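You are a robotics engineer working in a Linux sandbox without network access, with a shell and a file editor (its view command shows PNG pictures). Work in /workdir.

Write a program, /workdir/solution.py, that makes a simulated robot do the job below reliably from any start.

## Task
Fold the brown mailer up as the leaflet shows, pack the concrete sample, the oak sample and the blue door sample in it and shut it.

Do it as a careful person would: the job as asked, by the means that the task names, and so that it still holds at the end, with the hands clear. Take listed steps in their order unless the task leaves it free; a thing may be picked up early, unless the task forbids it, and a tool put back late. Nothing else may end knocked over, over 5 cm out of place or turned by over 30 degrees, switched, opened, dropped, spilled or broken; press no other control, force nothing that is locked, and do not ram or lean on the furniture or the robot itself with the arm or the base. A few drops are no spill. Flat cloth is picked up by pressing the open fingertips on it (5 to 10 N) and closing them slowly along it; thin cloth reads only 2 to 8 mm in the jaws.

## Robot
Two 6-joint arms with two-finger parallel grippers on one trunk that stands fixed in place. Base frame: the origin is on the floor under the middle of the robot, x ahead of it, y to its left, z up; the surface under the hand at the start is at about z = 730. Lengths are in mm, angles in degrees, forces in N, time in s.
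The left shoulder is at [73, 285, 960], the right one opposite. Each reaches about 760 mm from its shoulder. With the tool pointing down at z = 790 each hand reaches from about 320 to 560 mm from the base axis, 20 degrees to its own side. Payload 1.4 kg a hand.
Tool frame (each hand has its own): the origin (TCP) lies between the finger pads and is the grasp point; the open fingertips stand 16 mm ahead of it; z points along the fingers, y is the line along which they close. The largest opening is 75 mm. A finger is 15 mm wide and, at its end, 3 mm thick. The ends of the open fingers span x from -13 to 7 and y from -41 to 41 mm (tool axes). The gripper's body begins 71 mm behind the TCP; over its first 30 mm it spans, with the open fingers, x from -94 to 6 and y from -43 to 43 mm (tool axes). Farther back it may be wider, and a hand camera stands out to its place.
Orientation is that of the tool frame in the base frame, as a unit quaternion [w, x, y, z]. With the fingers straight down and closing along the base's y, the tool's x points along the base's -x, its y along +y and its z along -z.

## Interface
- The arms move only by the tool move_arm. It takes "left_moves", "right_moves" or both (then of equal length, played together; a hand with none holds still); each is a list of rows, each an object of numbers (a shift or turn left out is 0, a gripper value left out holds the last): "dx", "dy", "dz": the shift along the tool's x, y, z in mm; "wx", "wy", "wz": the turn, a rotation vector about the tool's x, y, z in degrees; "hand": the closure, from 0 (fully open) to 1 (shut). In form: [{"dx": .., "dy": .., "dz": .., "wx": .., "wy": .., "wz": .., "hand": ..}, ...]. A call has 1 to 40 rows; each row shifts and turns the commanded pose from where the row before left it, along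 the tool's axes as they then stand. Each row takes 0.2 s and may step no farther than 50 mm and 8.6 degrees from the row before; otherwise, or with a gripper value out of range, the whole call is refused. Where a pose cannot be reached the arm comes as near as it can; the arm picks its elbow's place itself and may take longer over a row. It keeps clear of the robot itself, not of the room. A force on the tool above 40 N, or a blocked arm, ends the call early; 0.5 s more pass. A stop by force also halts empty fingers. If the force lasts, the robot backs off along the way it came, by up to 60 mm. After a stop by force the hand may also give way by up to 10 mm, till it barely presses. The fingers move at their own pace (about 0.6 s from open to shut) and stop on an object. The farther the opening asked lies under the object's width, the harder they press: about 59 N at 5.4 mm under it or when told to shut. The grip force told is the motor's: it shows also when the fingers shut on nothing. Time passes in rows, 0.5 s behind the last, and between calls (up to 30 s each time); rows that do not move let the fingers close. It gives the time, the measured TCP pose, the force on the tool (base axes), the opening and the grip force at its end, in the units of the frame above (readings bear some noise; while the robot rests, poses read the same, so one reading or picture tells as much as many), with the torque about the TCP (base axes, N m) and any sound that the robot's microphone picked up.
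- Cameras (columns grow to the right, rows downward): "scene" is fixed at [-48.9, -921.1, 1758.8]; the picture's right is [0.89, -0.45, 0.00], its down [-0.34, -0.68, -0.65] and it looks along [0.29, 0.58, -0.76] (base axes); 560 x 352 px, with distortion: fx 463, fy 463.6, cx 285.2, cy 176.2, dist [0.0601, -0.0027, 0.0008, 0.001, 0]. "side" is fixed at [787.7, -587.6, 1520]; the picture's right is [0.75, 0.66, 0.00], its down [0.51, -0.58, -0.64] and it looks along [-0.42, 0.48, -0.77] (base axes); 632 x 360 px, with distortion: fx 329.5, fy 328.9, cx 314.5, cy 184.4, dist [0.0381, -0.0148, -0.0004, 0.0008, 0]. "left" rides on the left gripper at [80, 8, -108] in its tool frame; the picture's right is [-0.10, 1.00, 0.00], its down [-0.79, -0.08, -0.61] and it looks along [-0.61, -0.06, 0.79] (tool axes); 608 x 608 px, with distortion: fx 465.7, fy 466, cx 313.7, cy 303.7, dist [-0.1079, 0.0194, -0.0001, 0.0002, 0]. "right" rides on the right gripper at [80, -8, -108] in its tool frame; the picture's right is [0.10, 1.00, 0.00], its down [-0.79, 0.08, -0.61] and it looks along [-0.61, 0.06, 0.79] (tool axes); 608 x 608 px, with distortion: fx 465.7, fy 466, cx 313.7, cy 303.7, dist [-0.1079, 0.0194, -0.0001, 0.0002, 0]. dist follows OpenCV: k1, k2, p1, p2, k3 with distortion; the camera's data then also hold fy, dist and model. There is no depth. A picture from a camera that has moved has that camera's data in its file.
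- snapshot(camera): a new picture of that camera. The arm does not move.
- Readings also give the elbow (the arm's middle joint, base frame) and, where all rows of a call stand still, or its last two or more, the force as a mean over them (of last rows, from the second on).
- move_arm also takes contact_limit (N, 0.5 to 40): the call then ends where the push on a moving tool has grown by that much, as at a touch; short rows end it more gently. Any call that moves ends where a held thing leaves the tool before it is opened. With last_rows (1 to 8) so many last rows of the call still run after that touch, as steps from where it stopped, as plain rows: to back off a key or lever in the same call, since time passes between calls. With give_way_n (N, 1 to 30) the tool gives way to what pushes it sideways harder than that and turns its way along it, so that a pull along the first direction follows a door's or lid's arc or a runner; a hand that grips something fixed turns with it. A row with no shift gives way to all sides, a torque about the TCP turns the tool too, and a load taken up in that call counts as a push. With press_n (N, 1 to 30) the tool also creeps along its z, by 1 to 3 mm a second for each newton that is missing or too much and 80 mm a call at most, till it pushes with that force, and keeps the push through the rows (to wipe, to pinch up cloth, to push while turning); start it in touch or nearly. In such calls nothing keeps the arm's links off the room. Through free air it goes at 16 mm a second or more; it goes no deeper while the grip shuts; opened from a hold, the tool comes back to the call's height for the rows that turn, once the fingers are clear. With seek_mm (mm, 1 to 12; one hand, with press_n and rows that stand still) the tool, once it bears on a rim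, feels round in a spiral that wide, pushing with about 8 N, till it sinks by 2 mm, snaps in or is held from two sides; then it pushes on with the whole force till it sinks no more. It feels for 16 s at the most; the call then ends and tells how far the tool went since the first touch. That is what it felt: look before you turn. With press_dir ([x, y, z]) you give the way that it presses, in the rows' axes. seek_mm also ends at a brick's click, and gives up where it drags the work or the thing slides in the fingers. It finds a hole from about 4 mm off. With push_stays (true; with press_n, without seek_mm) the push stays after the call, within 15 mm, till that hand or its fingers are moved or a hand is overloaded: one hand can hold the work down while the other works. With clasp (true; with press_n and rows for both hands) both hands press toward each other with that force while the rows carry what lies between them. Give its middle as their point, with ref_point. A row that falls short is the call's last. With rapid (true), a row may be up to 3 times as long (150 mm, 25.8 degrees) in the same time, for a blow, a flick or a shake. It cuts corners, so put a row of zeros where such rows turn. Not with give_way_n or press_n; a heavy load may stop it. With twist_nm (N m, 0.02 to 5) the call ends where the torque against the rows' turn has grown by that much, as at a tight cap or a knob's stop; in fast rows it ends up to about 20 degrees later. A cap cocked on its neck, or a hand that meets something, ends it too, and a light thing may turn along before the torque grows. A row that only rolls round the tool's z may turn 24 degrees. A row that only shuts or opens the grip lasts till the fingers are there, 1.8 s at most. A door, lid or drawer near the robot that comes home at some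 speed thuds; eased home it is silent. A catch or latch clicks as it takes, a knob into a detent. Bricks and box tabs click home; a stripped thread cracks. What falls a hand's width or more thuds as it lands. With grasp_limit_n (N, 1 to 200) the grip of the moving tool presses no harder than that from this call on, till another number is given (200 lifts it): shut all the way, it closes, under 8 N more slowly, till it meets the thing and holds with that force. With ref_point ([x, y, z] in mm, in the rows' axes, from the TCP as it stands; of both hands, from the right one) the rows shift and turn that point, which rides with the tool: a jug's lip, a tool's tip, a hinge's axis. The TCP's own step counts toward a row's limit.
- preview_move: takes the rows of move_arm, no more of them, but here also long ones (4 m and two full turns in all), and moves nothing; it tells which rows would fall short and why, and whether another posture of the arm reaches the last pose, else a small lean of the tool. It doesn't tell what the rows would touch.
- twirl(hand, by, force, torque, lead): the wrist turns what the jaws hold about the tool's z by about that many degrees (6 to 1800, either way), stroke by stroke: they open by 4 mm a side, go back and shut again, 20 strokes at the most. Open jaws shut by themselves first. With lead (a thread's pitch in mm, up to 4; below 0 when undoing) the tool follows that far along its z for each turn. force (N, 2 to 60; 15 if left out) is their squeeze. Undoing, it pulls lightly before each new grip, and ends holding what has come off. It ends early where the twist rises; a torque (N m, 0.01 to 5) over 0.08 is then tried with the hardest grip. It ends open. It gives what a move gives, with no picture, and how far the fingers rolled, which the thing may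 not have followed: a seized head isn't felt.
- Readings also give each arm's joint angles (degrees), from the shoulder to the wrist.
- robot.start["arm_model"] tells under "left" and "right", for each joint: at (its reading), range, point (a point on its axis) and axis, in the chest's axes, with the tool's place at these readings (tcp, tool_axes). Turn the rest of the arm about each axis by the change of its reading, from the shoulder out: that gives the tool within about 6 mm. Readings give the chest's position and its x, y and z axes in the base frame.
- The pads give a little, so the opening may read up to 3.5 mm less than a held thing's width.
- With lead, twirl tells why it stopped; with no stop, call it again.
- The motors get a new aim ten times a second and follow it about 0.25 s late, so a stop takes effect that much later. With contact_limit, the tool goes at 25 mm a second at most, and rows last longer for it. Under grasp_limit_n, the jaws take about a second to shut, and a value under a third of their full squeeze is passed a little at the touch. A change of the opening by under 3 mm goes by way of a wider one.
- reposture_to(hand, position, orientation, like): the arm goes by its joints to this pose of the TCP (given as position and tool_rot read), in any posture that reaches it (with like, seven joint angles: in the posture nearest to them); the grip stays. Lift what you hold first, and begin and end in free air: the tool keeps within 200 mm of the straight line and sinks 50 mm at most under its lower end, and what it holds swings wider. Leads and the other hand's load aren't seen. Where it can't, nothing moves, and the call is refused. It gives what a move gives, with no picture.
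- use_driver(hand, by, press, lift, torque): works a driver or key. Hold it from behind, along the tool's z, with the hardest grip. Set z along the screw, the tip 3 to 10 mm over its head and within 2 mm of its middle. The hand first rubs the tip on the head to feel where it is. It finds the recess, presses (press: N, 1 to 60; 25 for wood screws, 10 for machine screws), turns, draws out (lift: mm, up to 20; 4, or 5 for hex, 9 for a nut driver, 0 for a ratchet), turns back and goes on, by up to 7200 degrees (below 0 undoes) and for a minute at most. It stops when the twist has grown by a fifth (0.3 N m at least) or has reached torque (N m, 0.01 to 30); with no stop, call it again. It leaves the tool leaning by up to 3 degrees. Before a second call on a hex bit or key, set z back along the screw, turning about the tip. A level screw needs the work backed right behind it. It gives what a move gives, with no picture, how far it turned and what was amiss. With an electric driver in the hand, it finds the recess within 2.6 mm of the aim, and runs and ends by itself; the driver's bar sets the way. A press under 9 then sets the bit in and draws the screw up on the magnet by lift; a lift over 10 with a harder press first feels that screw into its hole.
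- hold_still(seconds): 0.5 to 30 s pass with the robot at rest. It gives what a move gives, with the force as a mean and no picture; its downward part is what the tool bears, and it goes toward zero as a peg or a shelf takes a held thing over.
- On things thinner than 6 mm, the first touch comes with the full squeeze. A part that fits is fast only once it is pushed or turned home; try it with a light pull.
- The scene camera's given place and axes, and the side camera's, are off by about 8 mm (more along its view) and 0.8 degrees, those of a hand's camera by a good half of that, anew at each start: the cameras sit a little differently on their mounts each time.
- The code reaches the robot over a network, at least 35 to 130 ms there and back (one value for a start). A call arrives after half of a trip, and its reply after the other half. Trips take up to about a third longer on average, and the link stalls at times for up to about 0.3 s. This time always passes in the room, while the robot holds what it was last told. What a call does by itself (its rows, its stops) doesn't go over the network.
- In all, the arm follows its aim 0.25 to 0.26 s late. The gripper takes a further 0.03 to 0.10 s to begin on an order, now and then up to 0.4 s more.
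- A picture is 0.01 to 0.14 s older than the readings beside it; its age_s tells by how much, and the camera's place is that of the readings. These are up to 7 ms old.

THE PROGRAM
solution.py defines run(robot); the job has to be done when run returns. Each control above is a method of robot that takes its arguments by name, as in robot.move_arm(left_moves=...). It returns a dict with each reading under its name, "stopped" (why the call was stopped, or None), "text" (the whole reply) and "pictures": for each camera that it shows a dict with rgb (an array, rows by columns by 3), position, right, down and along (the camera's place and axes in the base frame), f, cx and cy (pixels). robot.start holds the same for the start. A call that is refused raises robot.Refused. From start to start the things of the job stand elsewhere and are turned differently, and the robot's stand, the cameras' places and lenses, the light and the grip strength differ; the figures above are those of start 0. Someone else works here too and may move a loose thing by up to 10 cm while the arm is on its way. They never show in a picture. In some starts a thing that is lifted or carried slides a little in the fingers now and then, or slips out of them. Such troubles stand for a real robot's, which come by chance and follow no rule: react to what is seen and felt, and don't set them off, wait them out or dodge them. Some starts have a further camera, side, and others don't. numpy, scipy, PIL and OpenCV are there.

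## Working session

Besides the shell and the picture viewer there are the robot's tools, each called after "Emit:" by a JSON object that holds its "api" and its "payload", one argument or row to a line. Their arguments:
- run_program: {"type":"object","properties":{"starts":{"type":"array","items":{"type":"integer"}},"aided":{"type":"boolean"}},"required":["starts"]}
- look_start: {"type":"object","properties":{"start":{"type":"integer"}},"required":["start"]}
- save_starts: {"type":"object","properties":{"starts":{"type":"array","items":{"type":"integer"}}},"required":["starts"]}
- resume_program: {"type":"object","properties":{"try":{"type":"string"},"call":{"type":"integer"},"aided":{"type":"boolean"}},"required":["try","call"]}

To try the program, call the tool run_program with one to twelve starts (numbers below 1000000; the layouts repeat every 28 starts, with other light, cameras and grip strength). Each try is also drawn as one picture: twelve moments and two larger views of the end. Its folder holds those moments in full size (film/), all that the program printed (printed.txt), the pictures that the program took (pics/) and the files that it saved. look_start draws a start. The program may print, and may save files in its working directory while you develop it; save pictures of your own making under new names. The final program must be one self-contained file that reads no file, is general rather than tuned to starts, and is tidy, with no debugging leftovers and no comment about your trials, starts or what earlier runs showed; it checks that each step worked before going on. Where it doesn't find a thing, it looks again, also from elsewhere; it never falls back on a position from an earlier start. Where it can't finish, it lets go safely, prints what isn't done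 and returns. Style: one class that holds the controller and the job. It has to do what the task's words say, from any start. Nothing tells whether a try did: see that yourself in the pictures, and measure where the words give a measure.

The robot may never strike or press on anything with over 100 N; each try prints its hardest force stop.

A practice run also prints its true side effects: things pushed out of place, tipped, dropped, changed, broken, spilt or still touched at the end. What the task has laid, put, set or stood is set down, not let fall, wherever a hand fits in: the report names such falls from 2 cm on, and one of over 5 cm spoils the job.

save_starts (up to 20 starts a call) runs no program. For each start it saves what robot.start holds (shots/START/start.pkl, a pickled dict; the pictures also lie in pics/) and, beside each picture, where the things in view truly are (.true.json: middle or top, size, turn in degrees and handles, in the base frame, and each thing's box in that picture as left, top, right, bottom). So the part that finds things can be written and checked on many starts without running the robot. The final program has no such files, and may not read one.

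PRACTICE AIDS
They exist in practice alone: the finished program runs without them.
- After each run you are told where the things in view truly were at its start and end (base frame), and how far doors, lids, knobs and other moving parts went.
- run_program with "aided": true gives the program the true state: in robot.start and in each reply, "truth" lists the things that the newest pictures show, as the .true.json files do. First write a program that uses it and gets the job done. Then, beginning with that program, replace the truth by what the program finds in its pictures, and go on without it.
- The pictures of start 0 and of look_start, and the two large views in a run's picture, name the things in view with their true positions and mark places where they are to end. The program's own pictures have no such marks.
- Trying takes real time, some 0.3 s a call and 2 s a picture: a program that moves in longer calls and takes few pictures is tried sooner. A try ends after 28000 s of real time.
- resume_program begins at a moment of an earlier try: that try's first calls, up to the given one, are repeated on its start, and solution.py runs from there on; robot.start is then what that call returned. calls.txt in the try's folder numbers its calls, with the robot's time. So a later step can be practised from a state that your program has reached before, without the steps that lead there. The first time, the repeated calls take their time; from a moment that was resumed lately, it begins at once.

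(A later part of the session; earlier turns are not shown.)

```bash
cd /workdir/dev && cat ctl.py
```

```text
class Setback(Exception):
    """A move or a step did not go as planned."""


class MailerJob:
    """Poses are the fingertips' place and the tool's axes, with the force to push with. Boxes are x, y, heading."""

    def __init__(self, robot):
        self.robot = robot
        self.now = dict(robot.start)
        chest = np.array(robot.start["chest position"])
        self.arms = {h: make_arm(robot.start["arm_model"][h], chest) for h in HANDS}
        self.command = {h: self.read_pose(h) for h in HANDS}
        self.aim = {h: self.joints(h) for h in HANDS}
        self.strain = {h: np.zeros(6) for h in HANDS}
        self.push = {h: NO_PUSH for h in HANDS}
        self.opening = {h: OPEN for h in HANDS}
        self.clicks = 0
        self.sights, self.blank_poses = [], []
        self.site, self.box = SITES[0], np.zeros(3)
        self.folds = self.former = {name: 0.0 for name in PANELS if name != "floor"}
        self.backdrop = {h: 0 for h in HANDS}
        self.samples, self.packed, self.lost_over_box = {}, [], set()
        self.failed_grasps = dict.fromkeys(SAMPLE_COLOURS, 0)
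        self.locked, self.lid_gap = set(), np.inf
        self.free = np.zeros(MAP.shape[:2])

    @property
    def picker(self):
        return self.site["picker"]

    # ---- readings
    def joints(self, hand):
        return np.array(self.now[hand + "_joint angles"])[JOINTS]

    def read_pose(self, hand):
        return np.array(self.now[hand + "_position"], float), from_quat(self.now[hand + "_tool_rot"])

    def tip_at(self, hand, q):
        tcp, tool = true_forward(self.arms[hand], q)[:2]
        return tcp + tool @ TIP, tool, NO_PUSH

    def tip_pose(self, hand):
        return self.tip_at(hand, self.aim[hand] - self.strain[hand])

    def height_over(self, hand, pose):
        return self.tip_at(hand, self.joints(hand))[0][2] - pose[0][2]

    def picture(self, camera):
        reply = self.robot.snapshot(camera=camera)
        self.now.update(reply)
        return read_colours(make_camera(reply["pictures"][camera]))

    def true_camera(self, hand, q, cam, error):
        read, read_axes = forward(self.arms[hand], q)[:2]
        true, true_axes = true_forward(self.arms[hand], q, error)[:2]
        return dict(cam, at=true + true_axes @ (read_axes.T @ (cam["at"] - read) + error[9:12]),
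                    axes=true_axes @ from_rotvec(error[6:9]) @ read_axes.T @ cam["axes"])

    def view(self, hand):
        cam = self.picture(hand)
        return self.true_camera(hand, self.joints(hand), cam, self.arms[hand]["error"])

    # ---- motion
    def play(self, paths, openings=None, carrying=False, **options):
        """Send one row for each joint posture in the paths, rounded as the robot rounds them."""
        count, first = max(len(path) for path in paths.values()), 0
        while first < count:
            rows = {hand: [] for hand in paths}
            for i in range(first, min(first + 40, count)):
                for hand, path in paths.items():
                    self.aim[hand] = path[min(i, len(path) - 1)]
                    tcp, tool = forward(self.arms[hand], self.aim[hand])[:2]
                    last, last_tool = self.command[hand]
                    shift, turn = np.round(last_tool.T @ (tcp - last), 1), np.round(to_rotvec(last_tool.T @ tool), 2)
                    rows[hand].append(dict(zip(("dx", "dy", "dz", "wx", "wy", "wz"), map(float, (*shift, *turn)))))
                    self.command[hand] = last + last_tool @ shift, last_tool @ from_rotvec(turn)
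                    if openings is not None:
                        self.opening[hand] = float(np.take(openings, i, mode="clip"))
                        rows[hand][-1]["hand"] = 1 - self.opening[hand] / OPEN
            try:
                self.now.update(self.robot.move_arm(**{h + "_moves": r for h, r in rows.items()}, **options))
                stop = self.now["stopped"] or "a pose was out of reach" * ("out of reach" in self.now["text"])
            except self.robot.Refused as refusal:
                stop = str(refusal)
            self.clicks += self.now["text"].count("click")
            row = re.search(r"row (\d+)", stop)
            if "left the tool" in stop and row and not carrying:
                first += max(int(row.group(1)), 1)
                for hand, path in paths.items():
                    self.synchronise(hand, path[min(first, len(path)) - 1])
            elif stop:
                self.log("STOP", stop, *re.findall(r".*out of reach.*", self.now["text"]))  # dev
                for hand in paths:
                    self.strain[hand], self.push[hand] = np.zeros(6), NO_PUSH
                    self.synchronise(hand, self.joints(hand))
                raise Setback(stop)
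            else:
                first += 40

    def synchronise(self, hand, q):
        """Make the commanded pose known exactly, by a move to a posture or to a pose a little higher."""
        arm = self.arms[hand]
        here, tool = forward(arm, q)[:2]
        self.aim[hand], self.command[hand] = q, (here, tool)
        turn = np.roll(Rotation.from_matrix(tool).as_quat(), 1).tolist()
        for tcp in (here, here + [0, 0, 8], here + [12, 0, 12], here - 25 * tool[:, 2]):
            like = inverse(arm, tcp, tool, q, forward)[0]
            try:
                self.now.update(self.robot.reposture_to(hand=hand, position=tcp.tolist(), orientation=turn,
                                                        like=np.insert(like, 2, 0).tolist()))
            except self.robot.Refused:
                continue
            self.aim[hand], self.command[hand] = like, (tcp, tool)
            return

    def wait(self, seconds):
        self.now.update(self.robot.hold_still(seconds=seconds))

    def solve(self, hand, pose, seed=None):
        arm = self.arms[hand]
        return inverse(arm, pose[0] - pose[1] @ TIP, pose[1], arm["at"] if seed is None else seed)

    def ease(self, hand, pose):
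        """How far a pose stays from the joints' limits and from the robot itself, in degrees or mm."""
        arm = self.arms[hand]
        q, miss = self.solve(hand, pose)
        return min(np.abs(arm["range"] - q[:, None]).min(), q[2] - 25, own_gaps(*arm_balls(arm, q)).min()) - miss

    def joint_path(self, hand, start, goal, step=40.0, turn=7.5):
        poses = [forward(self.arms[hand], q)[:2] for q in np.linspace(start, goal, 9)]
        need = max(max(np.linalg.norm(a[0] - b[0]) / step, np.linalg.norm(to_rotvec(a[1].T @ b[1])) / turn)
                   for a, b in zip(poses, poses[1:]))
        return list(np.linspace(start, goal, int(8 * need) + 2)[1:])

    def tip_path(self, hand, way, step=30.0):
        """Joint postures that carry the fingertips straight through poses. The soft joints are strained to push."""
        arm, q = self.arms[hand], self.aim[hand]
        rest, path = q - self.strain[hand], []
        here = *self.tip_pose(hand)[:2], self.push[hand]
        for (tip, tool, push), (next_tip, next_tool, next_push) in zip([here, *way], way):
            spin = to_rotvec(tool.T @ next_tool)
            count = int(max(np.linalg.norm(next_tip - tip) / step, np.linalg.norm(spin) / 7,
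                            np.linalg.norm(next_push - push) / 4) * 0.999) + 1
            for u in np.arange(1, count + 1) / count:
                place = tip + (next_tip - tip) * u
                rest, miss = self.solve(hand, (place, tool @ from_rotvec(spin * u)), rest)
                if miss > 3: self.log("MISS", hand, np.round(place), round(miss, 1), np.round(rest))  # dev
                points, axes = true_forward(arm, rest)[2:]
                torque = cross(axes, place - points) @ (push + (next_push - push) * u) / 1000
                self.strain[hand] = torque * (SOFTNESS + arm["error"][18:24])
                path += self.joint_path(hand, q, rest + self.strain[hand], 48.0, 8.3)
                q = path[-1]
        self.aim[hand], self.push[hand] = q, way[-1][2]
        return path

    def stroke(self, hand, way, opening=None, step=12.0, **options):
        self.play({hand: self.tip_path(hand, way, step)}, opening, **options)

    def glide(self, hand, knots, step=9.0):
        """Pass through poses while the jaws go to the openings given with them, by steps of more than 3 mm."""
        path, openings = [], [self.opening[hand]]
        for pose, opening in knots:
            part = self.tip_path(hand, [pose], step)
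            stages = np.clip(int(abs(opening - openings[-1]) / 3.3), 1, len(part))
            share = np.ceil(np.arange(1, len(part) + 1) * stages / len(part)) / stages
            openings += list(np.clip(openings[-1] + (opening - openings[-1]) * share, SHUT, OPEN))
            path += part
        self.play({hand: path}, openings[1:])

    def lacking(self, hand, axes=(1, 1, 1)):
        """The further push that would bring the fingertips to where they are meant to be, along these axes."""
        arm, q = self.arms[hand], self.joints(hand)
        give = arm["error"][18:24]
        tcp, tool, points, joint_axes = true_forward(arm, q - (self.aim[hand] - q) * give / SOFTNESS)
        tip = tcp + tool @ TIP
        levers = cross(joint_axes, tip - points)
        compliance = levers.T @ (levers * np.radians(SOFTNESS + give)[:, None]) / 1000
        return np.linalg.solve(compliance, (self.tip_pose(hand)[0] - tip) * axes)

    def steer(self, hand, knots, step=6.0, most=9.0):
        """Glide from pose to pose, and push harder or softer so that the fingertips keep to them."""
        extra = NO_PUSH
        for (tip, tool, push), opening in knots:
            self.glide(hand, [((tip, tool, push + extra), opening)], step)
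            extra = limited(extra + 0.8 * self.lacking(hand), most)

    def route(self, hand, goal, opening):
        """Joint postures that lead to a posture, clear of the card, the robot and what stands round the work.

        The arm cuts corners and tall card stands less surely, so that is given twice the room."""
        arm, start, other = self.arms[hand], self.aim[hand], OTHER[hand]
        card = np.vstack([placed(COVER, self.box, folds) for folds in (self.folds, self.former)])
        other_arm = np.vstack(arm_balls(self.arms[other], self.aim[other] - self.strain[other]))
        things = np.vstack([balls(card[card[:, 2] > TABLE + 6], 0), other_arm + [0, 0, 0, 45]])
        tall = np.vstack([balls(card[card[:, 2] > TABLE + 100], 0), other_arm])
        low = np.maximum(arm["range"][:, 0] + [5, 5, 18, 5, 10, 5], np.minimum(start, goal) - [20, 35, 35, 35, 35, 35])
        high = np.minimum(arm["range"][:, 1] - [5, 5, 10, 5, 10, 5], np.maximum(start, goal) + [20, 35, 35, 35, 35, 35])
        bearings, limits = np.transpose(self.site["bounds"])
        outward = np.column_stack([rot(EZ, bearing) @ EX for bearing in bearings])

        def room(q):
            fingers, fore, upper = arm_balls(arm, q, opening)
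            mine = np.vstack([fingers, fore])
            z, radius, within = mine[:, 2], mine[:, 3], (limits - mine[:, :3] @ outward).min(1)
            return np.r_[gaps(mine, things), gaps(mine, tall) / 2, own_gaps(fingers, fore, upper),
                         z - radius - TABLE - 18, 0.3 * (np.maximum(z - 960, within) - radius) + 14]

        def judge(vias):
            knots, crowding, length = [start, *vias, goal], 0.0, 0.0
            for a, b in zip(knots, knots[1:]):
                span = np.abs((b - a) * [1.5, 1.5, 1.3, 1, 0.7, 0.4]).max()
                length += np.linalg.norm(b - a)
                for q in np.linspace(b, a, int(span / 5) + 1, endpoint=False):
                    crowding += np.maximum(wanted - room(q), 0).max() ** 2
            return crowding + 0.1 * length, crowding, vias

        def higher(q, by):
            tcp, tool = true_forward(arm, q)[:2]
            return np.clip(inverse(arm, tcp + by * EZ, tool, q, steps=8)[0], low, high)

        wanted = np.minimum(np.minimum(room(start), room(goal)) - 2, 20)
        cost, crowding, vias = judge([])
        if crowding > 15:
            cost, crowding, vias = min((judge([higher(start, a), higher(goal, b)])
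                                        for a, b in ((60, 60), (160, 60), (60, 160), (200, 200))), key=lambda v: v[0])
        chance = np.random.default_rng(0)
        for _ in range(250):
            if crowding <= 15:
                break
            shake = chance.normal(0, chance.choice([3, 8, 20]), (2, 6)) * (chance.random((2, 1)) < 0.7)
            trial = judge(list(np.clip(vias + shake, low, high)))
            if trial[0] < cost:
                cost, crowding, vias = trial
        if crowding > 15: self.log("CROWDED", hand, round(crowding))  # dev
        knots = [start, *vias, goal]
        return [q for a, b in zip(knots, knots[1:]) for q in self.joint_path(hand, a, b)]

    def fly(self, hand, pose, opening):
        goal, miss = self.solve(hand, pose)
        if miss > 3: self.log("MISS fly", hand, np.round(pose[0]), round(miss, 1), np.round(goal))  # dev
        if miss > 15:
            raise Setback("a place is out of reach")
        self.play({hand: self.route(hand, goal, opening)}, opening)

    def watch_from(self, hand, q):
        """Go to a posture, and open the jaws at the end so that the camera sees between them."""
        if np.abs(self.aim[hand] - q).max() > 0.5:
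            path = self.route(hand, q, self.opening[hand]) + [q]
            self.play({hand: path}, [self.opening[hand]] * (len(path) - 4) + [OPEN])

    def view_from(self, hand, q):
        self.watch_from(hand, q)
        return self.view(hand)

    def park(self, hands=HANDS):
        for hand in sorted(hands, key=lambda hand: -self.tip_pose(hand)[0][2]):
            if np.abs(self.aim[hand] - LOOKOUTS[hand]).max() > 0.5:
                with suppress(Setback):
                    self.watch_from(hand, LOOKOUTS[hand])
                self.watch_from(hand, LOOKOUTS[hand])
                self.synchronise(hand, LOOKOUTS[hand])

    def lift_off(self, hands, by=70.0):
        self.play({h: self.tip_path(h, [backed(self.tip_pose(h), back) for back in (0, 8, by)]) for h in hands})

    def let_go(self, hand, opening=30.0):
        self.stroke(hand, [self.tip_pose(hand)])
        self.stroke(hand, [self.tip_pose(hand)], opening, grasp_limit_n=200)
        self.lift_off([hand], 95)

    # ---- calibration
    def sight(self, hand):
        """Note where a hand's camera stands to the flat blank, and fit the arms' errors anew."""
        cam = self.picture(hand)
        q = self.joints(hand)
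        seen, information, agree = place_camera(self.true_camera(hand, q, cam, self.arms[hand]["error"]),
                                                self.blank_poses[-1], (5.0, 40.0))
        self.log("sight", hand, agree)  # dev
        if agree < 60:
            return
        turn, shift = box_frame(self.blank_poses[-1])
        both = np.kron(np.eye(2), turn)
        points, axes = forward(self.arms[hand], q)[2:]
        jitter = 0.06 * np.vstack([axes.T, np.radians(cross(axes, cam["at"] - points)).T])
        noise = 0.8 * np.linalg.inv(information + 1e-4 * np.eye(6)) + jitter @ jitter.T
        self.sights.append(dict(hand=hand, q=q, cam=dict(at=cam["at"], axes=cam["axes"]),
                                at=turn.T @ (seen["at"] - shift), axes=turn.T @ seen["axes"],
                                whiten=np.linalg.inv(np.linalg.cholesky(both.T @ noise @ both)),
                                pose=len(self.blank_poses) - 1))
        self.calibrate()

    def sight_miss(self, sight, x):
        cam = self.true_camera(sight["hand"], sight["q"], sight["cam"], x[:24])
        turn, shift = box_frame(x[24:])
        return sight["whiten"] @ np.r_[to_rotvec(turn.T @ cam["axes"] @ sight["axes"].T),
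                                       turn.T @ (cam["at"] - shift) - sight["at"]]

    def calibrate(self):
        """Fit both arms' errors and the blank's poses to all sights so far."""
        x = np.r_[self.arms["left"]["error"], self.arms["right"]["error"], np.ravel(self.blank_poses)]
        mean = np.r_[ERROR_MEAN, ERROR_MEAN, np.ravel(self.blank_poses)]
        weight = 1 / np.r_[ERROR_SPREAD, ERROR_SPREAD, np.tile([50, 50, 20], len(self.blank_poses))] ** 2
        for trusted in (np.inf, 6.0, 6.0):
            terms = [(np.arange(24) + 24 * i,
                      lambda e, arm=self.arms[h]: (true_forward(arm, arm["at"], e)[0] - arm["tcp"]) / 4)
                     for i, h in enumerate(HANDS)]
            terms += [(np.r_[np.arange(24) + 24 * HANDS.index(s["hand"]), 48 + 3 * s["pose"] + np.arange(3)],
                       lambda y, s=s: self.sight_miss(s, y)) for s in self.sights]
            normal, pull, misses = np.diag(weight), weight * (x - mean), []
            for used, miss in terms:
                error, jac = jacobian(miss, x[used])
                misses.append(np.linalg.norm(error) + 1e-9)
                trust = min(1.0, trusted / misses[-1]) ** 2
                normal[np.ix_(used, used)] += trust * jac.T @ jac
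                pull[used] += trust * jac.T @ error
            x = x - np.linalg.solve(normal, pull)
        self.arms["left"]["error"], self.arms["right"]["error"] = x[:24], x[24:48]
        self.blank_poses = list(x[48:].reshape(-1, 3))
        self.box = self.blank_poses[-1]
        self.misses = misses  # dev

    def sight_posture(self, hand, roll, chance):
        """A posture like those of the work, from which the camera sees much of the blank's rim."""
        turn, shift = box_frame(self.box)
        for _ in range(400):
            tip = chance.uniform((280, -330, 785), (520, 60, 885))
            out = tip - self.arms[hand]["point"][0]
            tool = (rot(EZ, np.degrees(np.arctan2(out[1], out[0]))) @ rot(EY, chance.uniform(-45, 10))
                    @ rot(EX, chance.uniform(-30, 30)) @ leaning(0, 0, 180 + roll))
            x, y, z = ((RIM @ turn.T + shift - tip) @ tool + TIP - CAMERA).T
            shown = (-x > 0.12 * z) & (-x < 1.2 * z) & (np.abs(y) < 0.5 * np.hypot(x, z))
            if shown.sum() > 130 and self.ease(hand, (tip, tool)) > 8:
                return self.solve(hand, (tip, tool))[0]
        return LOOKOUTS[hand]

    def take_sights(self, rolls):
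        """Sight the blank from many postures. If it has moved meanwhile, do so again."""
        chance = np.random.default_rng(len(self.sights))
        for _ in range(3):
            kept = len(self.sights), len(self.blank_poses), [self.arms[h]["error"] for h in HANDS]
            self.blank_poses.append(self.box)
            for hand in HANDS:
                self.sight(hand)
            for hand in HANDS:
                for roll in rolls:
                    self.watch_from(hand, self.sight_posture(hand, roll, chance))
                    self.sight(hand)
                self.park([hand])
            self.blank_poses.append(self.box)
            for hand in HANDS:
                self.sight(hand)
            counts = [sum(s["hand"] == h for s in self.sights[kept[0]:]) for h in HANDS]
            self.log("sights", counts, np.array(self.misses), *self.blank_poses)  # dev
            if np.linalg.norm(self.blank_poses[-1] - self.blank_poses[-2]) < 6 and min(counts) >= len(rolls):
                return
            del self.sights[kept[0]:], self.blank_poses[kept[1]:]
            self.arms["left"]["error"], self.arms["right"]["error"] = kept[2]
            self.find_blank()
        raise Setback("the hands' cameras could not be placed on the blank")

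    # ---- looking
    def find_blank(self):
        bias = -9.0 * (np.linalg.norm(MAP - (400, -150), axis=2) > 400)
        for view in (LOOKOUTS["left"], *BENCH_VIEWS[::-1]):
            cams = [self.view_from("left", view), self.view("right"), self.picture("scene")]
            self.park()
            found = [search_blank([cam], np.arange(-180, 180, 5), bias) for cam in cams]
            self.box, shows = max(found, key=lambda place: place[1])
            self.log("blank", self.box, round(shows, 2))  # dev
            if shows > 0.8:
                return
        raise Setback("the flat mailer is not in sight")

    def note_backdrop(self):
        """Note what else looks like card from the lookouts."""
        for hand in HANDS:
            cam = self.view(hand)
            beside = 1 - grow(box_mask(cam, placed(OUTLINES, self.box, self.folds)), 14)
            self.backdrop[hand] = grow((cam["card"] > 0.4) * beside, 5)

    def look(self, hoped=None, hands=HANDS):
        """Go to the lookouts and fit the box to the pictures. Creases that were just worked start from hoped angles.

        If it fits badly, take new pictures and let it stand elsewhere, then also let all its creases go."""
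        hoped = {**{wall: self.folds[wall] for wall in ("front", "back") if self.folds[wall] > 50}, **(hoped or {})}
        self.former, self.folds = self.folds, {**self.folds, **hoped}
        self.park(hands)
        fits = []
        for loose, doubt in ((hoped, 1.0), (hoped, 1.3), (self.folds, 2.0)):
            cams = [self.view(hand) for hand in hands]
            cams = [dict(cam, card=cam["card"] * (1 - self.backdrop[hand])) for hand, cam in zip(hands, cams)]
            self.keep(cams, hoped, hands)  # dev
            fit = rough_box(cams, self.box, self.folds, {name: self.former[name] for name in loose}, roam=bool(fits))
            fit = fine_box(cams, *fit, loose)
            fits.append((doubt * max(misfit(cam, *fit) for cam in cams), *fit))
            if fits[-1][0] < 0.045:
                break
        error, self.box, self.folds = min(fits, key=lambda fit: fit[0])
        self.former = self.folds
        self.compare(np.array([100 * fit[0] for fit in fits]), hoped)  # dev
        if error > 0.15:
            raise Setback("the mailer is not in sight, or not in the shape that it should have")
```

```bash
cd /workdir/dev && sed -n 1,400p job.py
```

```text
    # ---- steps that are checked
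    def achieve(self, what, done, step, hoped=None, tries=3):
        """Do a step and look at the box, till the step is seen to be done."""
        for _ in range(tries):
            if done():
                return
            self.log("STEP", what)  # dev
            try:
                step()
            except Setback as trouble:
                print(f"While I tried to {what}: {trouble}")
                self.withdraw()
            self.look(hoped)
        if not done():
            raise Setback(f"I could not {what}")

    def withdraw(self):
        """Let go of the card and back both hands out."""
        self.empty_hand()
        for hand in HANDS:
            if self.tip_pose(hand)[0][2] < TABLE + 290:
                with suppress(Setback):
                    self.let_go(hand, max(self.opening[hand], 12.0))

    def box_at(self, pose):
        off = self.box - pose
        return np.linalg.norm(off[:2]) < 16 and abs(wrap(off[2])) < 5

    def bring_to(self, station):
        move, hoped, tries = (self.carry, {"front": 86}, 3) if self.folds["front"] > 55 else (self.slide_blank, {}, 12)
        goal = np.array(self.site["stations"][station], float)
        self.achieve("move the mailer", lambda: self.box_at(goal), lambda: move(goal), hoped, tries)

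    def bring_to_side(self, side):
        self.bring_to("second side" if OTHER[side] in self.locked else "first side")

    # ---- strokes in the box's frame
    def at(self, point, lean, push=NO_PUSH, pad=NO_PUSH):
        turn, shift = box_frame(self.box)
        tool = turn @ leaning(*lean)
        return turn @ point + shift - tool @ pad, tool, turn @ push

    def upright(self, hand, point):
        """An orientation that reaches a point well: leaning outward the farther away it is."""
        out = point[:2] - self.arms[hand]["point"][0][:2]
        tilt = np.radians(np.clip((np.linalg.norm(out) - 435) / 4.4, 0, 50))
        return tool_axes([*(unit(out) * np.sin(tilt)), -np.cos(tilt)], [*-out, 0])

    def press_on(self, poses, force, above=60.0):
        """Put shut fingertips on places and press."""
        for hand, pose in poses.items():
            self.fly(hand, backed(pose, above), SHUT)
        self.play({hand: self.tip_path(hand, [backed(pose, 10)])
                   + self.tip_path(hand, [backed(pose, 0), (*pose[:2], -force * EZ)], 6)
                   for hand, pose in poses.items()})

    def hold(self, hand, xy, lean, above=60.0):
        self.press_on({hand: self.at([*xy, CARD + 2], lean)}, 22.0, above)

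    def drag(self, tracks, force):
        """Press fingertips on a thing and slide it along their tracks of places and orientations."""
        self.press_on({hand: track[0] for hand, track in tracks.items()}, force)
        paths = {}
        for hand, track in tracks.items():
            track = [*track, (track[-1][0] + 6 * unit(track[-1][0] - track[-2][0] + 1e-6), track[-1][1])]
            way = [(b, tool, force * (0.5 * unit(b - a + 1e-6) - EZ)) for (a, _), (b, tool) in zip(track, track[1:])]
            paths[hand] = self.tip_path(hand, way + [(*track[-1], -force * EZ)], 40)
        self.play(paths)
        self.lift_off(tracks, 50)

    def follow(self, hand, knots, step=12.0):
        """Carry the shut fingertips over places on panels: (panel, place, crease angles, lean)."""
        self.stroke(hand, [self.at(face_point(*knot), knot[3]) for knot in knots], SHUT, step)

    # ---- moving the mailer
    def slide_blank(self, goal):
        """Slide the flat blank's middle to its place, then turn it there, as far as the hands reach in one go.

        The fingertips creep over the card, so they go farther than the blank is to."""
        def path(shift, spin, count):
            way = zip(np.linspace(start, start + shift, count), np.linspace(0, spin, count) + self.box[2])
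            return [np.r_[(middle - rot(EZ, heading) @ BLANK_MIDDLE)[:2], heading] for middle, heading in way]

        start, end = (box_frame(pose)[0] @ BLANK_MIDDLE + box_frame(pose)[1] for pose in (self.box, goal))
        spin = wrap(goal[2] - self.box[2]) * (np.linalg.norm(end - start) < 45)
        count = int(max(np.linalg.norm(end - start) / 10, abs(spin) / 2.2)) + 3
        poses = path(1.08 * (end - start), 1.4 * spin + np.clip(spin, -2, 2), count)
        tracks = np.array([PRESS_SPOTS @ turn.T + shift for turn, shift in map(box_frame, poses)])
        ease = {}
        for hand in HANDS:
            reach = np.linalg.norm(tracks[..., :2] - self.arms[hand]["point"][0][:2], axis=2)
            ease[hand] = np.minimum.accumulate(np.minimum(np.minimum(550 - reach, reach - 240), tracks[..., 0] - 335))
        apart = tracks[:, :, None, :2] - tracks[:, None, :, :2]
        both = np.minimum(np.minimum(ease["left"][:, :, None], ease["right"][:, None]),
                          np.minimum.accumulate(np.minimum(apart[..., 1] - 110, np.linalg.norm(apart, axis=3) - 190)))
        steps = int((both.max((1, 2)) > 0).sum())
        if steps >= 3:
            spots = dict(zip(HANDS, np.unravel_index(both[steps - 1].argmax(), both.shape[1:])))
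        else:
            hand, steps = max(HANDS, key=lambda hand: SIGN[hand] * start[1]), count
            off_middle = np.linalg.norm(PRESS_SPOTS - BLANK_MIDDLE, axis=1)
            spots = {hand: np.argmax(5 * np.minimum(ease[hand][-1], 0) - off_middle)}
        self.log("slide", self.box, steps, count, [PRESS_SPOTS[i] for i in spots.values()])  # dev
        self.drag({hand: [(point, self.upright(hand, point)) for point in tracks[:steps, spot]]
                   for hand, spot in spots.items()}, 12)
        self.box = path(end - start, spin, count)[steps - 1]

    def carry(self, goal):
        """Draw the box to a pose by its front wall. If the wrist cannot roll so far, grip it the other way round."""
        def pose(box, y):
            (turn, shift), (wall, foot) = box_frame(box), panel_frames(dict(front=87))["front"]
            tip = turn @ (wall @ [-104, 28 * y, HINGE_Z] + foot) + shift
            return tip, turn @ tool_axes(wall @ rot(EZ, -22 * y) @ EX, y * EY), NO_PUSH

        start = np.r_[self.box[:2], goal[2] + wrap(self.box[2] - goal[2])]
        knots = [start, *(box for box in self.site["passes"] if start[2] < box[2] < goal[2]), goal]
        y = max((-1, 1), key=lambda y: min(2, *(self.ease("right", backed(pose(box, y), 75)) for box in (start, goal))))
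        self.fly("right", backed(pose(start, y), 75), 49.0)
        self.stroke("right", [pose(start, y)], step=20)
        self.stroke("right", [pose(start, y)], SHUT)
        way = [raised(pose(box, y), 1.5) for a, b in zip(knots, knots[1:]) for box in np.linspace(a, b, 12)]
        self.stroke("right", way + [pose(goal, y)] * 2, step=15)
        self.box = goal
        self.stroke("right", [pose(goal, y)], 49.0)
        self.lift_off(["right"])

    # ---- folding the tray
    def peel(self, hand, hinge, outward, length, start, top, camera, force, sideways=0.0):
        """Raise a flap by the friction of one open finger's pad against its edge, and ease it back.

        The second finger stays low and keeps the panel behind the crease down. The other hand holds the blank
        and pushes back."""
        hinge, outward, holder = np.array([*hinge, 2.0]), np.array([*outward, 0.0]), OTHER[hand]
        held, weight = self.tip_pose(holder)[:2], self.push[holder]
        start = np.clip(start, 0, 25)
        lower = np.clip(length * np.sin(np.radians(start)) - 1, 0, 8)

        def pose(angle, push, beyond=0.0, above=0.0, up=0.0):
            radial = outward * np.cos(np.radians(angle)) + EZ * np.sin(np.radians(angle))
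            tilt = np.degrees(np.arcsin((max(lower, 5) + 2 - 0.88 * length * radial[2]) / OPEN))
            lean = (*(-tilt * outward + sideways * cross(EZ, outward))[:2], camera)
            tool = leaning(*lean)
            pad = np.array([2 - np.clip(30 * tool[2, 0], -4.5, 4.5), OPEN / 2 * np.sign(tool[:, 1] @ outward), -lower])
            return self.at(hinge + (length + beyond) * radial + above * EZ, lean, up * EZ - push * radial, pad)

        def braced(way, step):
            paths = {hand: [], holder: []}
            for knot in way:
                path, before = self.tip_path(hand, [knot], step), self.aim[holder]
                after = self.tip_path(holder, [(*held, weight - 0.4 * knot[2] * [1, 1, 0])])[-1]
                paths[hand] += path
                paths[holder] += list(np.linspace(before, after, len(path) + 1)[1:])
            self.play(paths)

        def slipped():
            short = self.tip_pose(hand)[0] - self.tip_at(hand, self.joints(hand))[0]
            return short @ box_frame(self.box)[0] @ outward > 14

        down = 4.0 if start < 5 else 0.0
        arc = [pose(angle, force, up=2) for angle in np.linspace(start, top, 6)[1:]]
        self.fly(hand, pose(start, 0, 10, 50), OPEN)
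        self.stroke(hand, [pose(start, 0, 5, 7)], step=25)
        braced([pose(start, 0, 4, -1), pose(start, 0, 4, -1.5, -down), pose(start, force / 2, 0, -1.5, -down),
                pose(start, force, 0, -1.5, -down * 0.75)], 3)
        for part in (arc[:2], arc[2:]):
            if slipped():
                print("The finger slipped off a flap's edge.")
                braced([pose(top / 4, 0, 3), pose(top / 2, 0, 3)], 6)
                break
            braced(part, 4)
        else:
            braced([pose(top * 0.75, force * 0.8), pose(top / 2, force * 0.6), pose(top / 2, 0, 3)], 6)
        self.stroke(hand, [pose(top / 2, 0, 14), pose(top / 2, 0, 20, 40)], step=20)
        self.lift_off([holder])

    def slip_under(self, hand, edge, outward, lean):
        """Bring the shut fingertips, just over the table, under a flap's raised edge."""
        edge, outward = np.array([*edge, -(TIP_CORNERS @ leaning(*lean).T)[:, 2].min()]), np.array([*outward, 0.0])
        self.fly(hand, self.at(edge + 16 * outward + 45 * EZ, lean), SHUT)
        self.stroke(hand, [self.at(edge + 14 * outward + 8 * EZ, lean)], step=20)
        self.stroke(hand, [self.at(edge + 8 * outward + EZ, lean), self.at(edge - 12 * outward + EZ, lean)], step=6)

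    def peel_tuck(self):
        self.bring_to("flat")
        self.hold("left", (-10, 0), (40, 20, 270))
        self.peel("right", (254, 30), (1, 0), 65.7, self.folds["tuck"], 41, 270, 12)

    def peel_front(self):
        self.bring_to("flat")
        self.hold("right", (30, -45), (-40, 15, 255))
        self.peel("left", (-61.5, -45), (-1, 0), 72.8, self.folds["front"], 41, 270, 15, -22)

    def edge_height(self, side):
        return panel_point(side + " inner", [0, 252.9 * SIGN[side], 0], self.folds)[2]

    def peel_side(self, side):
        self.bring_to_side(side)
        y, start = SIGN[side], np.degrees(np.arcsin(np.clip(self.edge_height(side) / 73.1, 0, 0.5)))
        self.hold(OTHER[side], (-25, -150 * y), (10, 10 * y, 180 - 20 * y))
        self.peel(side, (-26, 179.8 * y), (0, y), 73.1, start, 48, 180, 13, -14 * y)

    def raise_front(self):
        def knots(*rows):
            return [("front", (-121, -45), dict(front=angle), (lean, 5, 270)) for angle, lean in rows]

        self.achieve("lift the front wall's edge", lambda: self.folds["front"] > 11.5, self.peel_front,
                     {"front": 14}, 5)
        self.bring_to("flat")
        self.hold("right", (30, -45), (-40, 15, 255))
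        self.slip_under("left", (-132, -45), (-1, 0), (48, 5, 270))
        self.follow("left", knots((30, 48), (50, 48), (70, 48), (90, 48), (110, 45), (125, 42), (140, 42), (148, 42)))
        self.stroke("left", [self.at(face_point(*knots((148, 42))[0]), (42, 5, 270), 10 * unit([1, 0, -1.4]))])
        self.wait(DWELL)
        self.follow("left", knots((125, 42), (105, 45), (85, 45), (60, 45)))
        self.lift_off(HANDS)

    def raise_back(self):
        """Lead the tuck flap up and over, which raises the lid and the back wall."""
        def knots(*rows):
            return [("tuck", (298, -35), dict(back=back, lid=lid, tuck=tuck), lean) for back, lid, tuck, lean in rows]

        low, middle, high = (-42, 38, 245), (-32, 30, 250), (-20, 18, 255)
        self.bring_to("back")
        self.hold("left", *self.site["holding"], 45)
        self.slip_under("right", (317, -35), (1, 0), low)
        self.follow("right", knots((3, 3, 26, low), (22, 14, 25, low), (40, 16, 24, middle), (60, 17, 24, middle),
                                   *((angle, 17, 24, high) for angle in (78, 94, 108)),
                                   *((angle, 18, 24, high) for angle in (120, 135, 143))), 18)
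        self.wait(DWELL)
        self.follow("right", knots((135, 12, 18, high), (120, 10, 17, high), (105, 8, 17, high), (95, 6, 17, high),
                                   (80, 3, 17, high), (64, 0, 17, middle)), 25)
        self.lift_off(["left"], 45)

    def fold_ear(self, station, side, wall, holding):
        self.bring_to(station)
        ear, y = f"{side} {wall} ear", SIGN[side]
        self.hold(OTHER[side], (-5, -150 * y), holding)
        leans, place = EAR_LEANS[ear], (85.5, 146 * y) if wall == "back" else (-85.5, 142 * y)
        sweep = [(min(self.folds[ear], 0), self.folds[wall]), *EAR_SWEEP[1:]]
        knots = [(ear, place, {ear: angle, wall: given}, lean) for (angle, given), lean in zip(sweep, leans)]
        ready = face_point(*knots[0], gap=9)
        self.fly(side, self.at(ready + [0, 45 * y, 30], leans[0]), SHUT)
        self.stroke(side, [self.at(ready + [0, 25 * y, 5], leans[0]), self.at(ready, leans[0])])
        self.follow(side, knots)
        self.wait(DWELL)
        self.follow(side, knots[-2:3:-1])
        self.stroke(side, [self.at(face_point(*knots[4], gap=12), leans[4])])
        self.lift_off(HANDS)

    def grip_ear(self, side):
        """Pinch a back ear, and with it stand the back wall upright and press the box down.

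        The ear is held close to its wall, so that the press does not turn the wall past upright."""
        ear, wall = side + " back ear", self.folds["back"]

        def pose(angle, push=NO_PUSH):
            point = panel_point(ear, [103, 122 * SIGN[side], HINGE_Z], {"back": angle, ear: 90})
            return self.at(point, (angle - 39, 0, 180), push)

        self.fly(side, backed(pose(wall), 80), 52.0)
        self.stroke(side, [pose(wall)], step=20)
        self.stroke(side, [pose(wall)], SHUT)
        self.stroke(side, [pose(angle) for angle in np.linspace(wall, 86, 5)] + [pose(86, [2, 0, -21])])
        self.folds = {**self.folds, "back": 87}

    def tip_lid_back(self, hand):
        """Bend the lid back a little, out of the hands' way. A push on the tuck flap is too light to turn the box."""
        def pose(angle, gap=0.0):
            point = panel_point("tuck", [300, 38 * SIGN[hand], 6 + gap], dict(back=87, lid=angle, tuck=12))
            return self.at(point, (55, -10 * SIGN[hand], 180))

        self.fly(hand, pose(12, 45), SHUT)
        self.stroke(hand, [pose(12), pose(-10), pose(-26)])
        self.wait(2)
        self.stroke(hand, [pose(-10), pose(0, 45)], step=20)

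    def fork(self, side, outer, top, inner, reach, force, x, lean, tilt, outside):
        """The pose in which the leading finger's tip lies on an inner wall while the other finger trails outside."""
        y = SIGN[side]
        lean = (lean, -y * tilt, 180)
        folds = {side + " outer": outer, side + " top": top, side + " inner": inner}
        touch = face_point(side + " inner", (x, (183.3 + reach) * y), folds, lean, gap=-1.0)
        across = leaning(*lean)[:, 1]
        opening = max(outside - touch[1] * y, 0) / across[1]
        push = force * panel_frames(folds)[side + " inner"][0][:, 2]
        return self.at(touch + across * y * opening / 2, lean, push), opening

    def astride(self, side, z, force=0.0):
        return self.at([10, 99.5 * SIGN[side], z], (40, 0, 180), -force * EZ)

    def straddle(self, side):
        self.fly(side, backed(self.astride(side, 22), 105), 40.0)
        self.stroke(side, [self.astride(side, 22)], step=20)

    def brace(self, side):
        """Pinch a side wall that the fingers straddle, and press it down."""
        self.stroke(side, [self.astride(side, 21)] * 5, SHUT, grasp_limit_n=22)
        self.stroke(side, [self.astride(side, 20, 16)])

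    def lock(self, side, clicks):
        """Squeeze a rolled wall, then draw it down with an easy grip. Tells whether its tabs were heard to click in."""
        for height in (26, 23, 20, 20, 18, 18):
            self.stroke(side, [self.astride(side, max(height, 22))], step=6)
            self.stroke(side, [self.astride(side, max(height, 22))], SHUT, grasp_limit_n=200)
            self.stroke(side, [self.astride(side, height - 6, 3)] * 4, SHUT, grasp_limit_n=5)
            self.stroke(side, [self.astride(side, height - 6)] * 4, 11.0)
            if self.clicks > clicks:
                return True
        return False

    def rolled(self, side):
        return self.folds[side + " outer"] > 78 and self.folds[side + " top"] + self.folds[side + " inner"] > 150

    def roll_side(self, side):
        """Raise a side wall, roll it over the ears and lock it, while the other hand holds the box."""
        if not self.rolled(side):
            if self.folds[side + " top"] + self.folds[side + " inner"] > 70:
                raise Setback("the wall has sprung half open")
            self.loosen_side(side, 9.0)
        self.bring_to_side(side)
        y, holder, clicks = SIGN[side], OTHER[side], self.clicks
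        if holder in self.locked:
            self.straddle(holder)
            self.brace(holder)
        else:
            self.grip_ear(holder)
        if self.folds["lid"] > -3:
            self.tip_lid_back(side)
        self.look({"back": 87, "lid": -5, holder + " back ear": 88}, [side])
        if self.rolled(side):
            self.straddle(side)
        else:
            self.slip_under(side, (0, 249 * y), (0, y), (20, -48 * y, 180))
            self.steer(side, [self.fork(side, *row) for row in ROLL_SWEEP])
        if not self.lock(side, clicks):
            self.let_go(side, OPEN)
            raise Setback("its tabs did not click in")
        self.locked.add(side)
        self.brace(side)
        self.let_go(holder)
        self.let_go(side)

    def loosen_side(self, side, height):
        self.achieve(f"lift the {side} side's edge", lambda: self.edge_height(side) > height,
                     lambda: self.peel_side(side), {side + " inner": 12}, 4)

    def fold_tray(self):
        self.bring_to("flat")
        self.take_sights((-60, 0, 60))
        self.note_backdrop()
        self.mark("flat")  # dev
        self.achieve("lift the tuck flap's edge", lambda: self.folds["tuck"] > 11.5, self.peel_tuck, {"tuck": 15}, 5)
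        self.achieve("raise the front wall", lambda: self.folds["front"] > 60, self.raise_front,
                     {"front": 85, "left front ear": -12, "right front ear": -12})
        self.mark("front")  # dev
        self.achieve("raise the back wall", lambda: self.folds["back"] > 60, self.raise_back, {"back": 78, "lid": 11})
        self.mark("walls")  # dev
        for station, side, wall, holding in EARS:
            ear = f"{side} {wall} ear"
            self.achieve(f"fold the {ear} in", lambda: self.folds[ear] > 60,
                         lambda: self.fold_ear(station, side, wall, holding),
                         {ear: 88, wall: 72, **({"left front ear": 72} if ear == "left back ear" else {})})
        self.mark("ears")  # dev
        for side in HANDS:
            with suppress(Setback):
                self.loosen_side(side, 13.5)
        self.mark("peeled")  # dev
        for side in (OTHER[self.picker], self.picker):
            self.achieve(f"roll the {side} side wall", lambda: side in self.locked and self.rolled(side),
                         lambda: self.roll_side(side), {**TRAY, **SIDE_WALL[side]})
            self.mark(side)  # dev

    # ---- the samples
    def over_floor(self, points):
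        turn, shift = box_frame(self.box)
        return (np.abs((points[..., :2] - shift[:2]) @ turn[:2, :2]) < (58, 95)).all(-1)

    def find_samples(self):
        """Find the samples that are not packed yet, and chart where the mat is free."""
        reach = np.linalg.norm(MAP - self.arms[self.picker]["point"][0][:2], axis=2)
        in_tray = self.over_floor(MAP) & bool(self.locked)
        allowed = (reach < 730) & ((MAP[..., 0] > 150) | (MAP[..., 1] < -500)) & (MAP[..., 1] < 470) & ~in_tray
        names = [name for name in SAMPLE_COLOURS if name not in self.packed]
        cams = [self.view_from("right", view) for view in (*self.site["views"], LOOKOUTS["right"])]
        for count, view in enumerate(BENCH_VIEWS, 1):
            cams.append(self.view_from("left", view))
            if count < 4:
                continue
            found = {name: search_sample(cams, SAMPLE_COLOURS[name], (self.box, self.folds), allowed) for name in names}
            self.keep_samples(cams, found)  # dev
            if all(places and places[0][1] > 0.6 for places in found.values()):
                break
        self.samples = {name: places[0][0] for name, places in found.items() if places and places[0][1] > 0.45}
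        for name in found.keys() - self.samples.keys():
            if name not in self.lost_over_box:
                raise Setback(f"the {name} sample is not in sight")
            print(f"The {name} sample slipped out over the box and is not on the table, so it lies in the box.")
            self.packed.append(name)
        self.lost_over_box &= set(self.packed)
```

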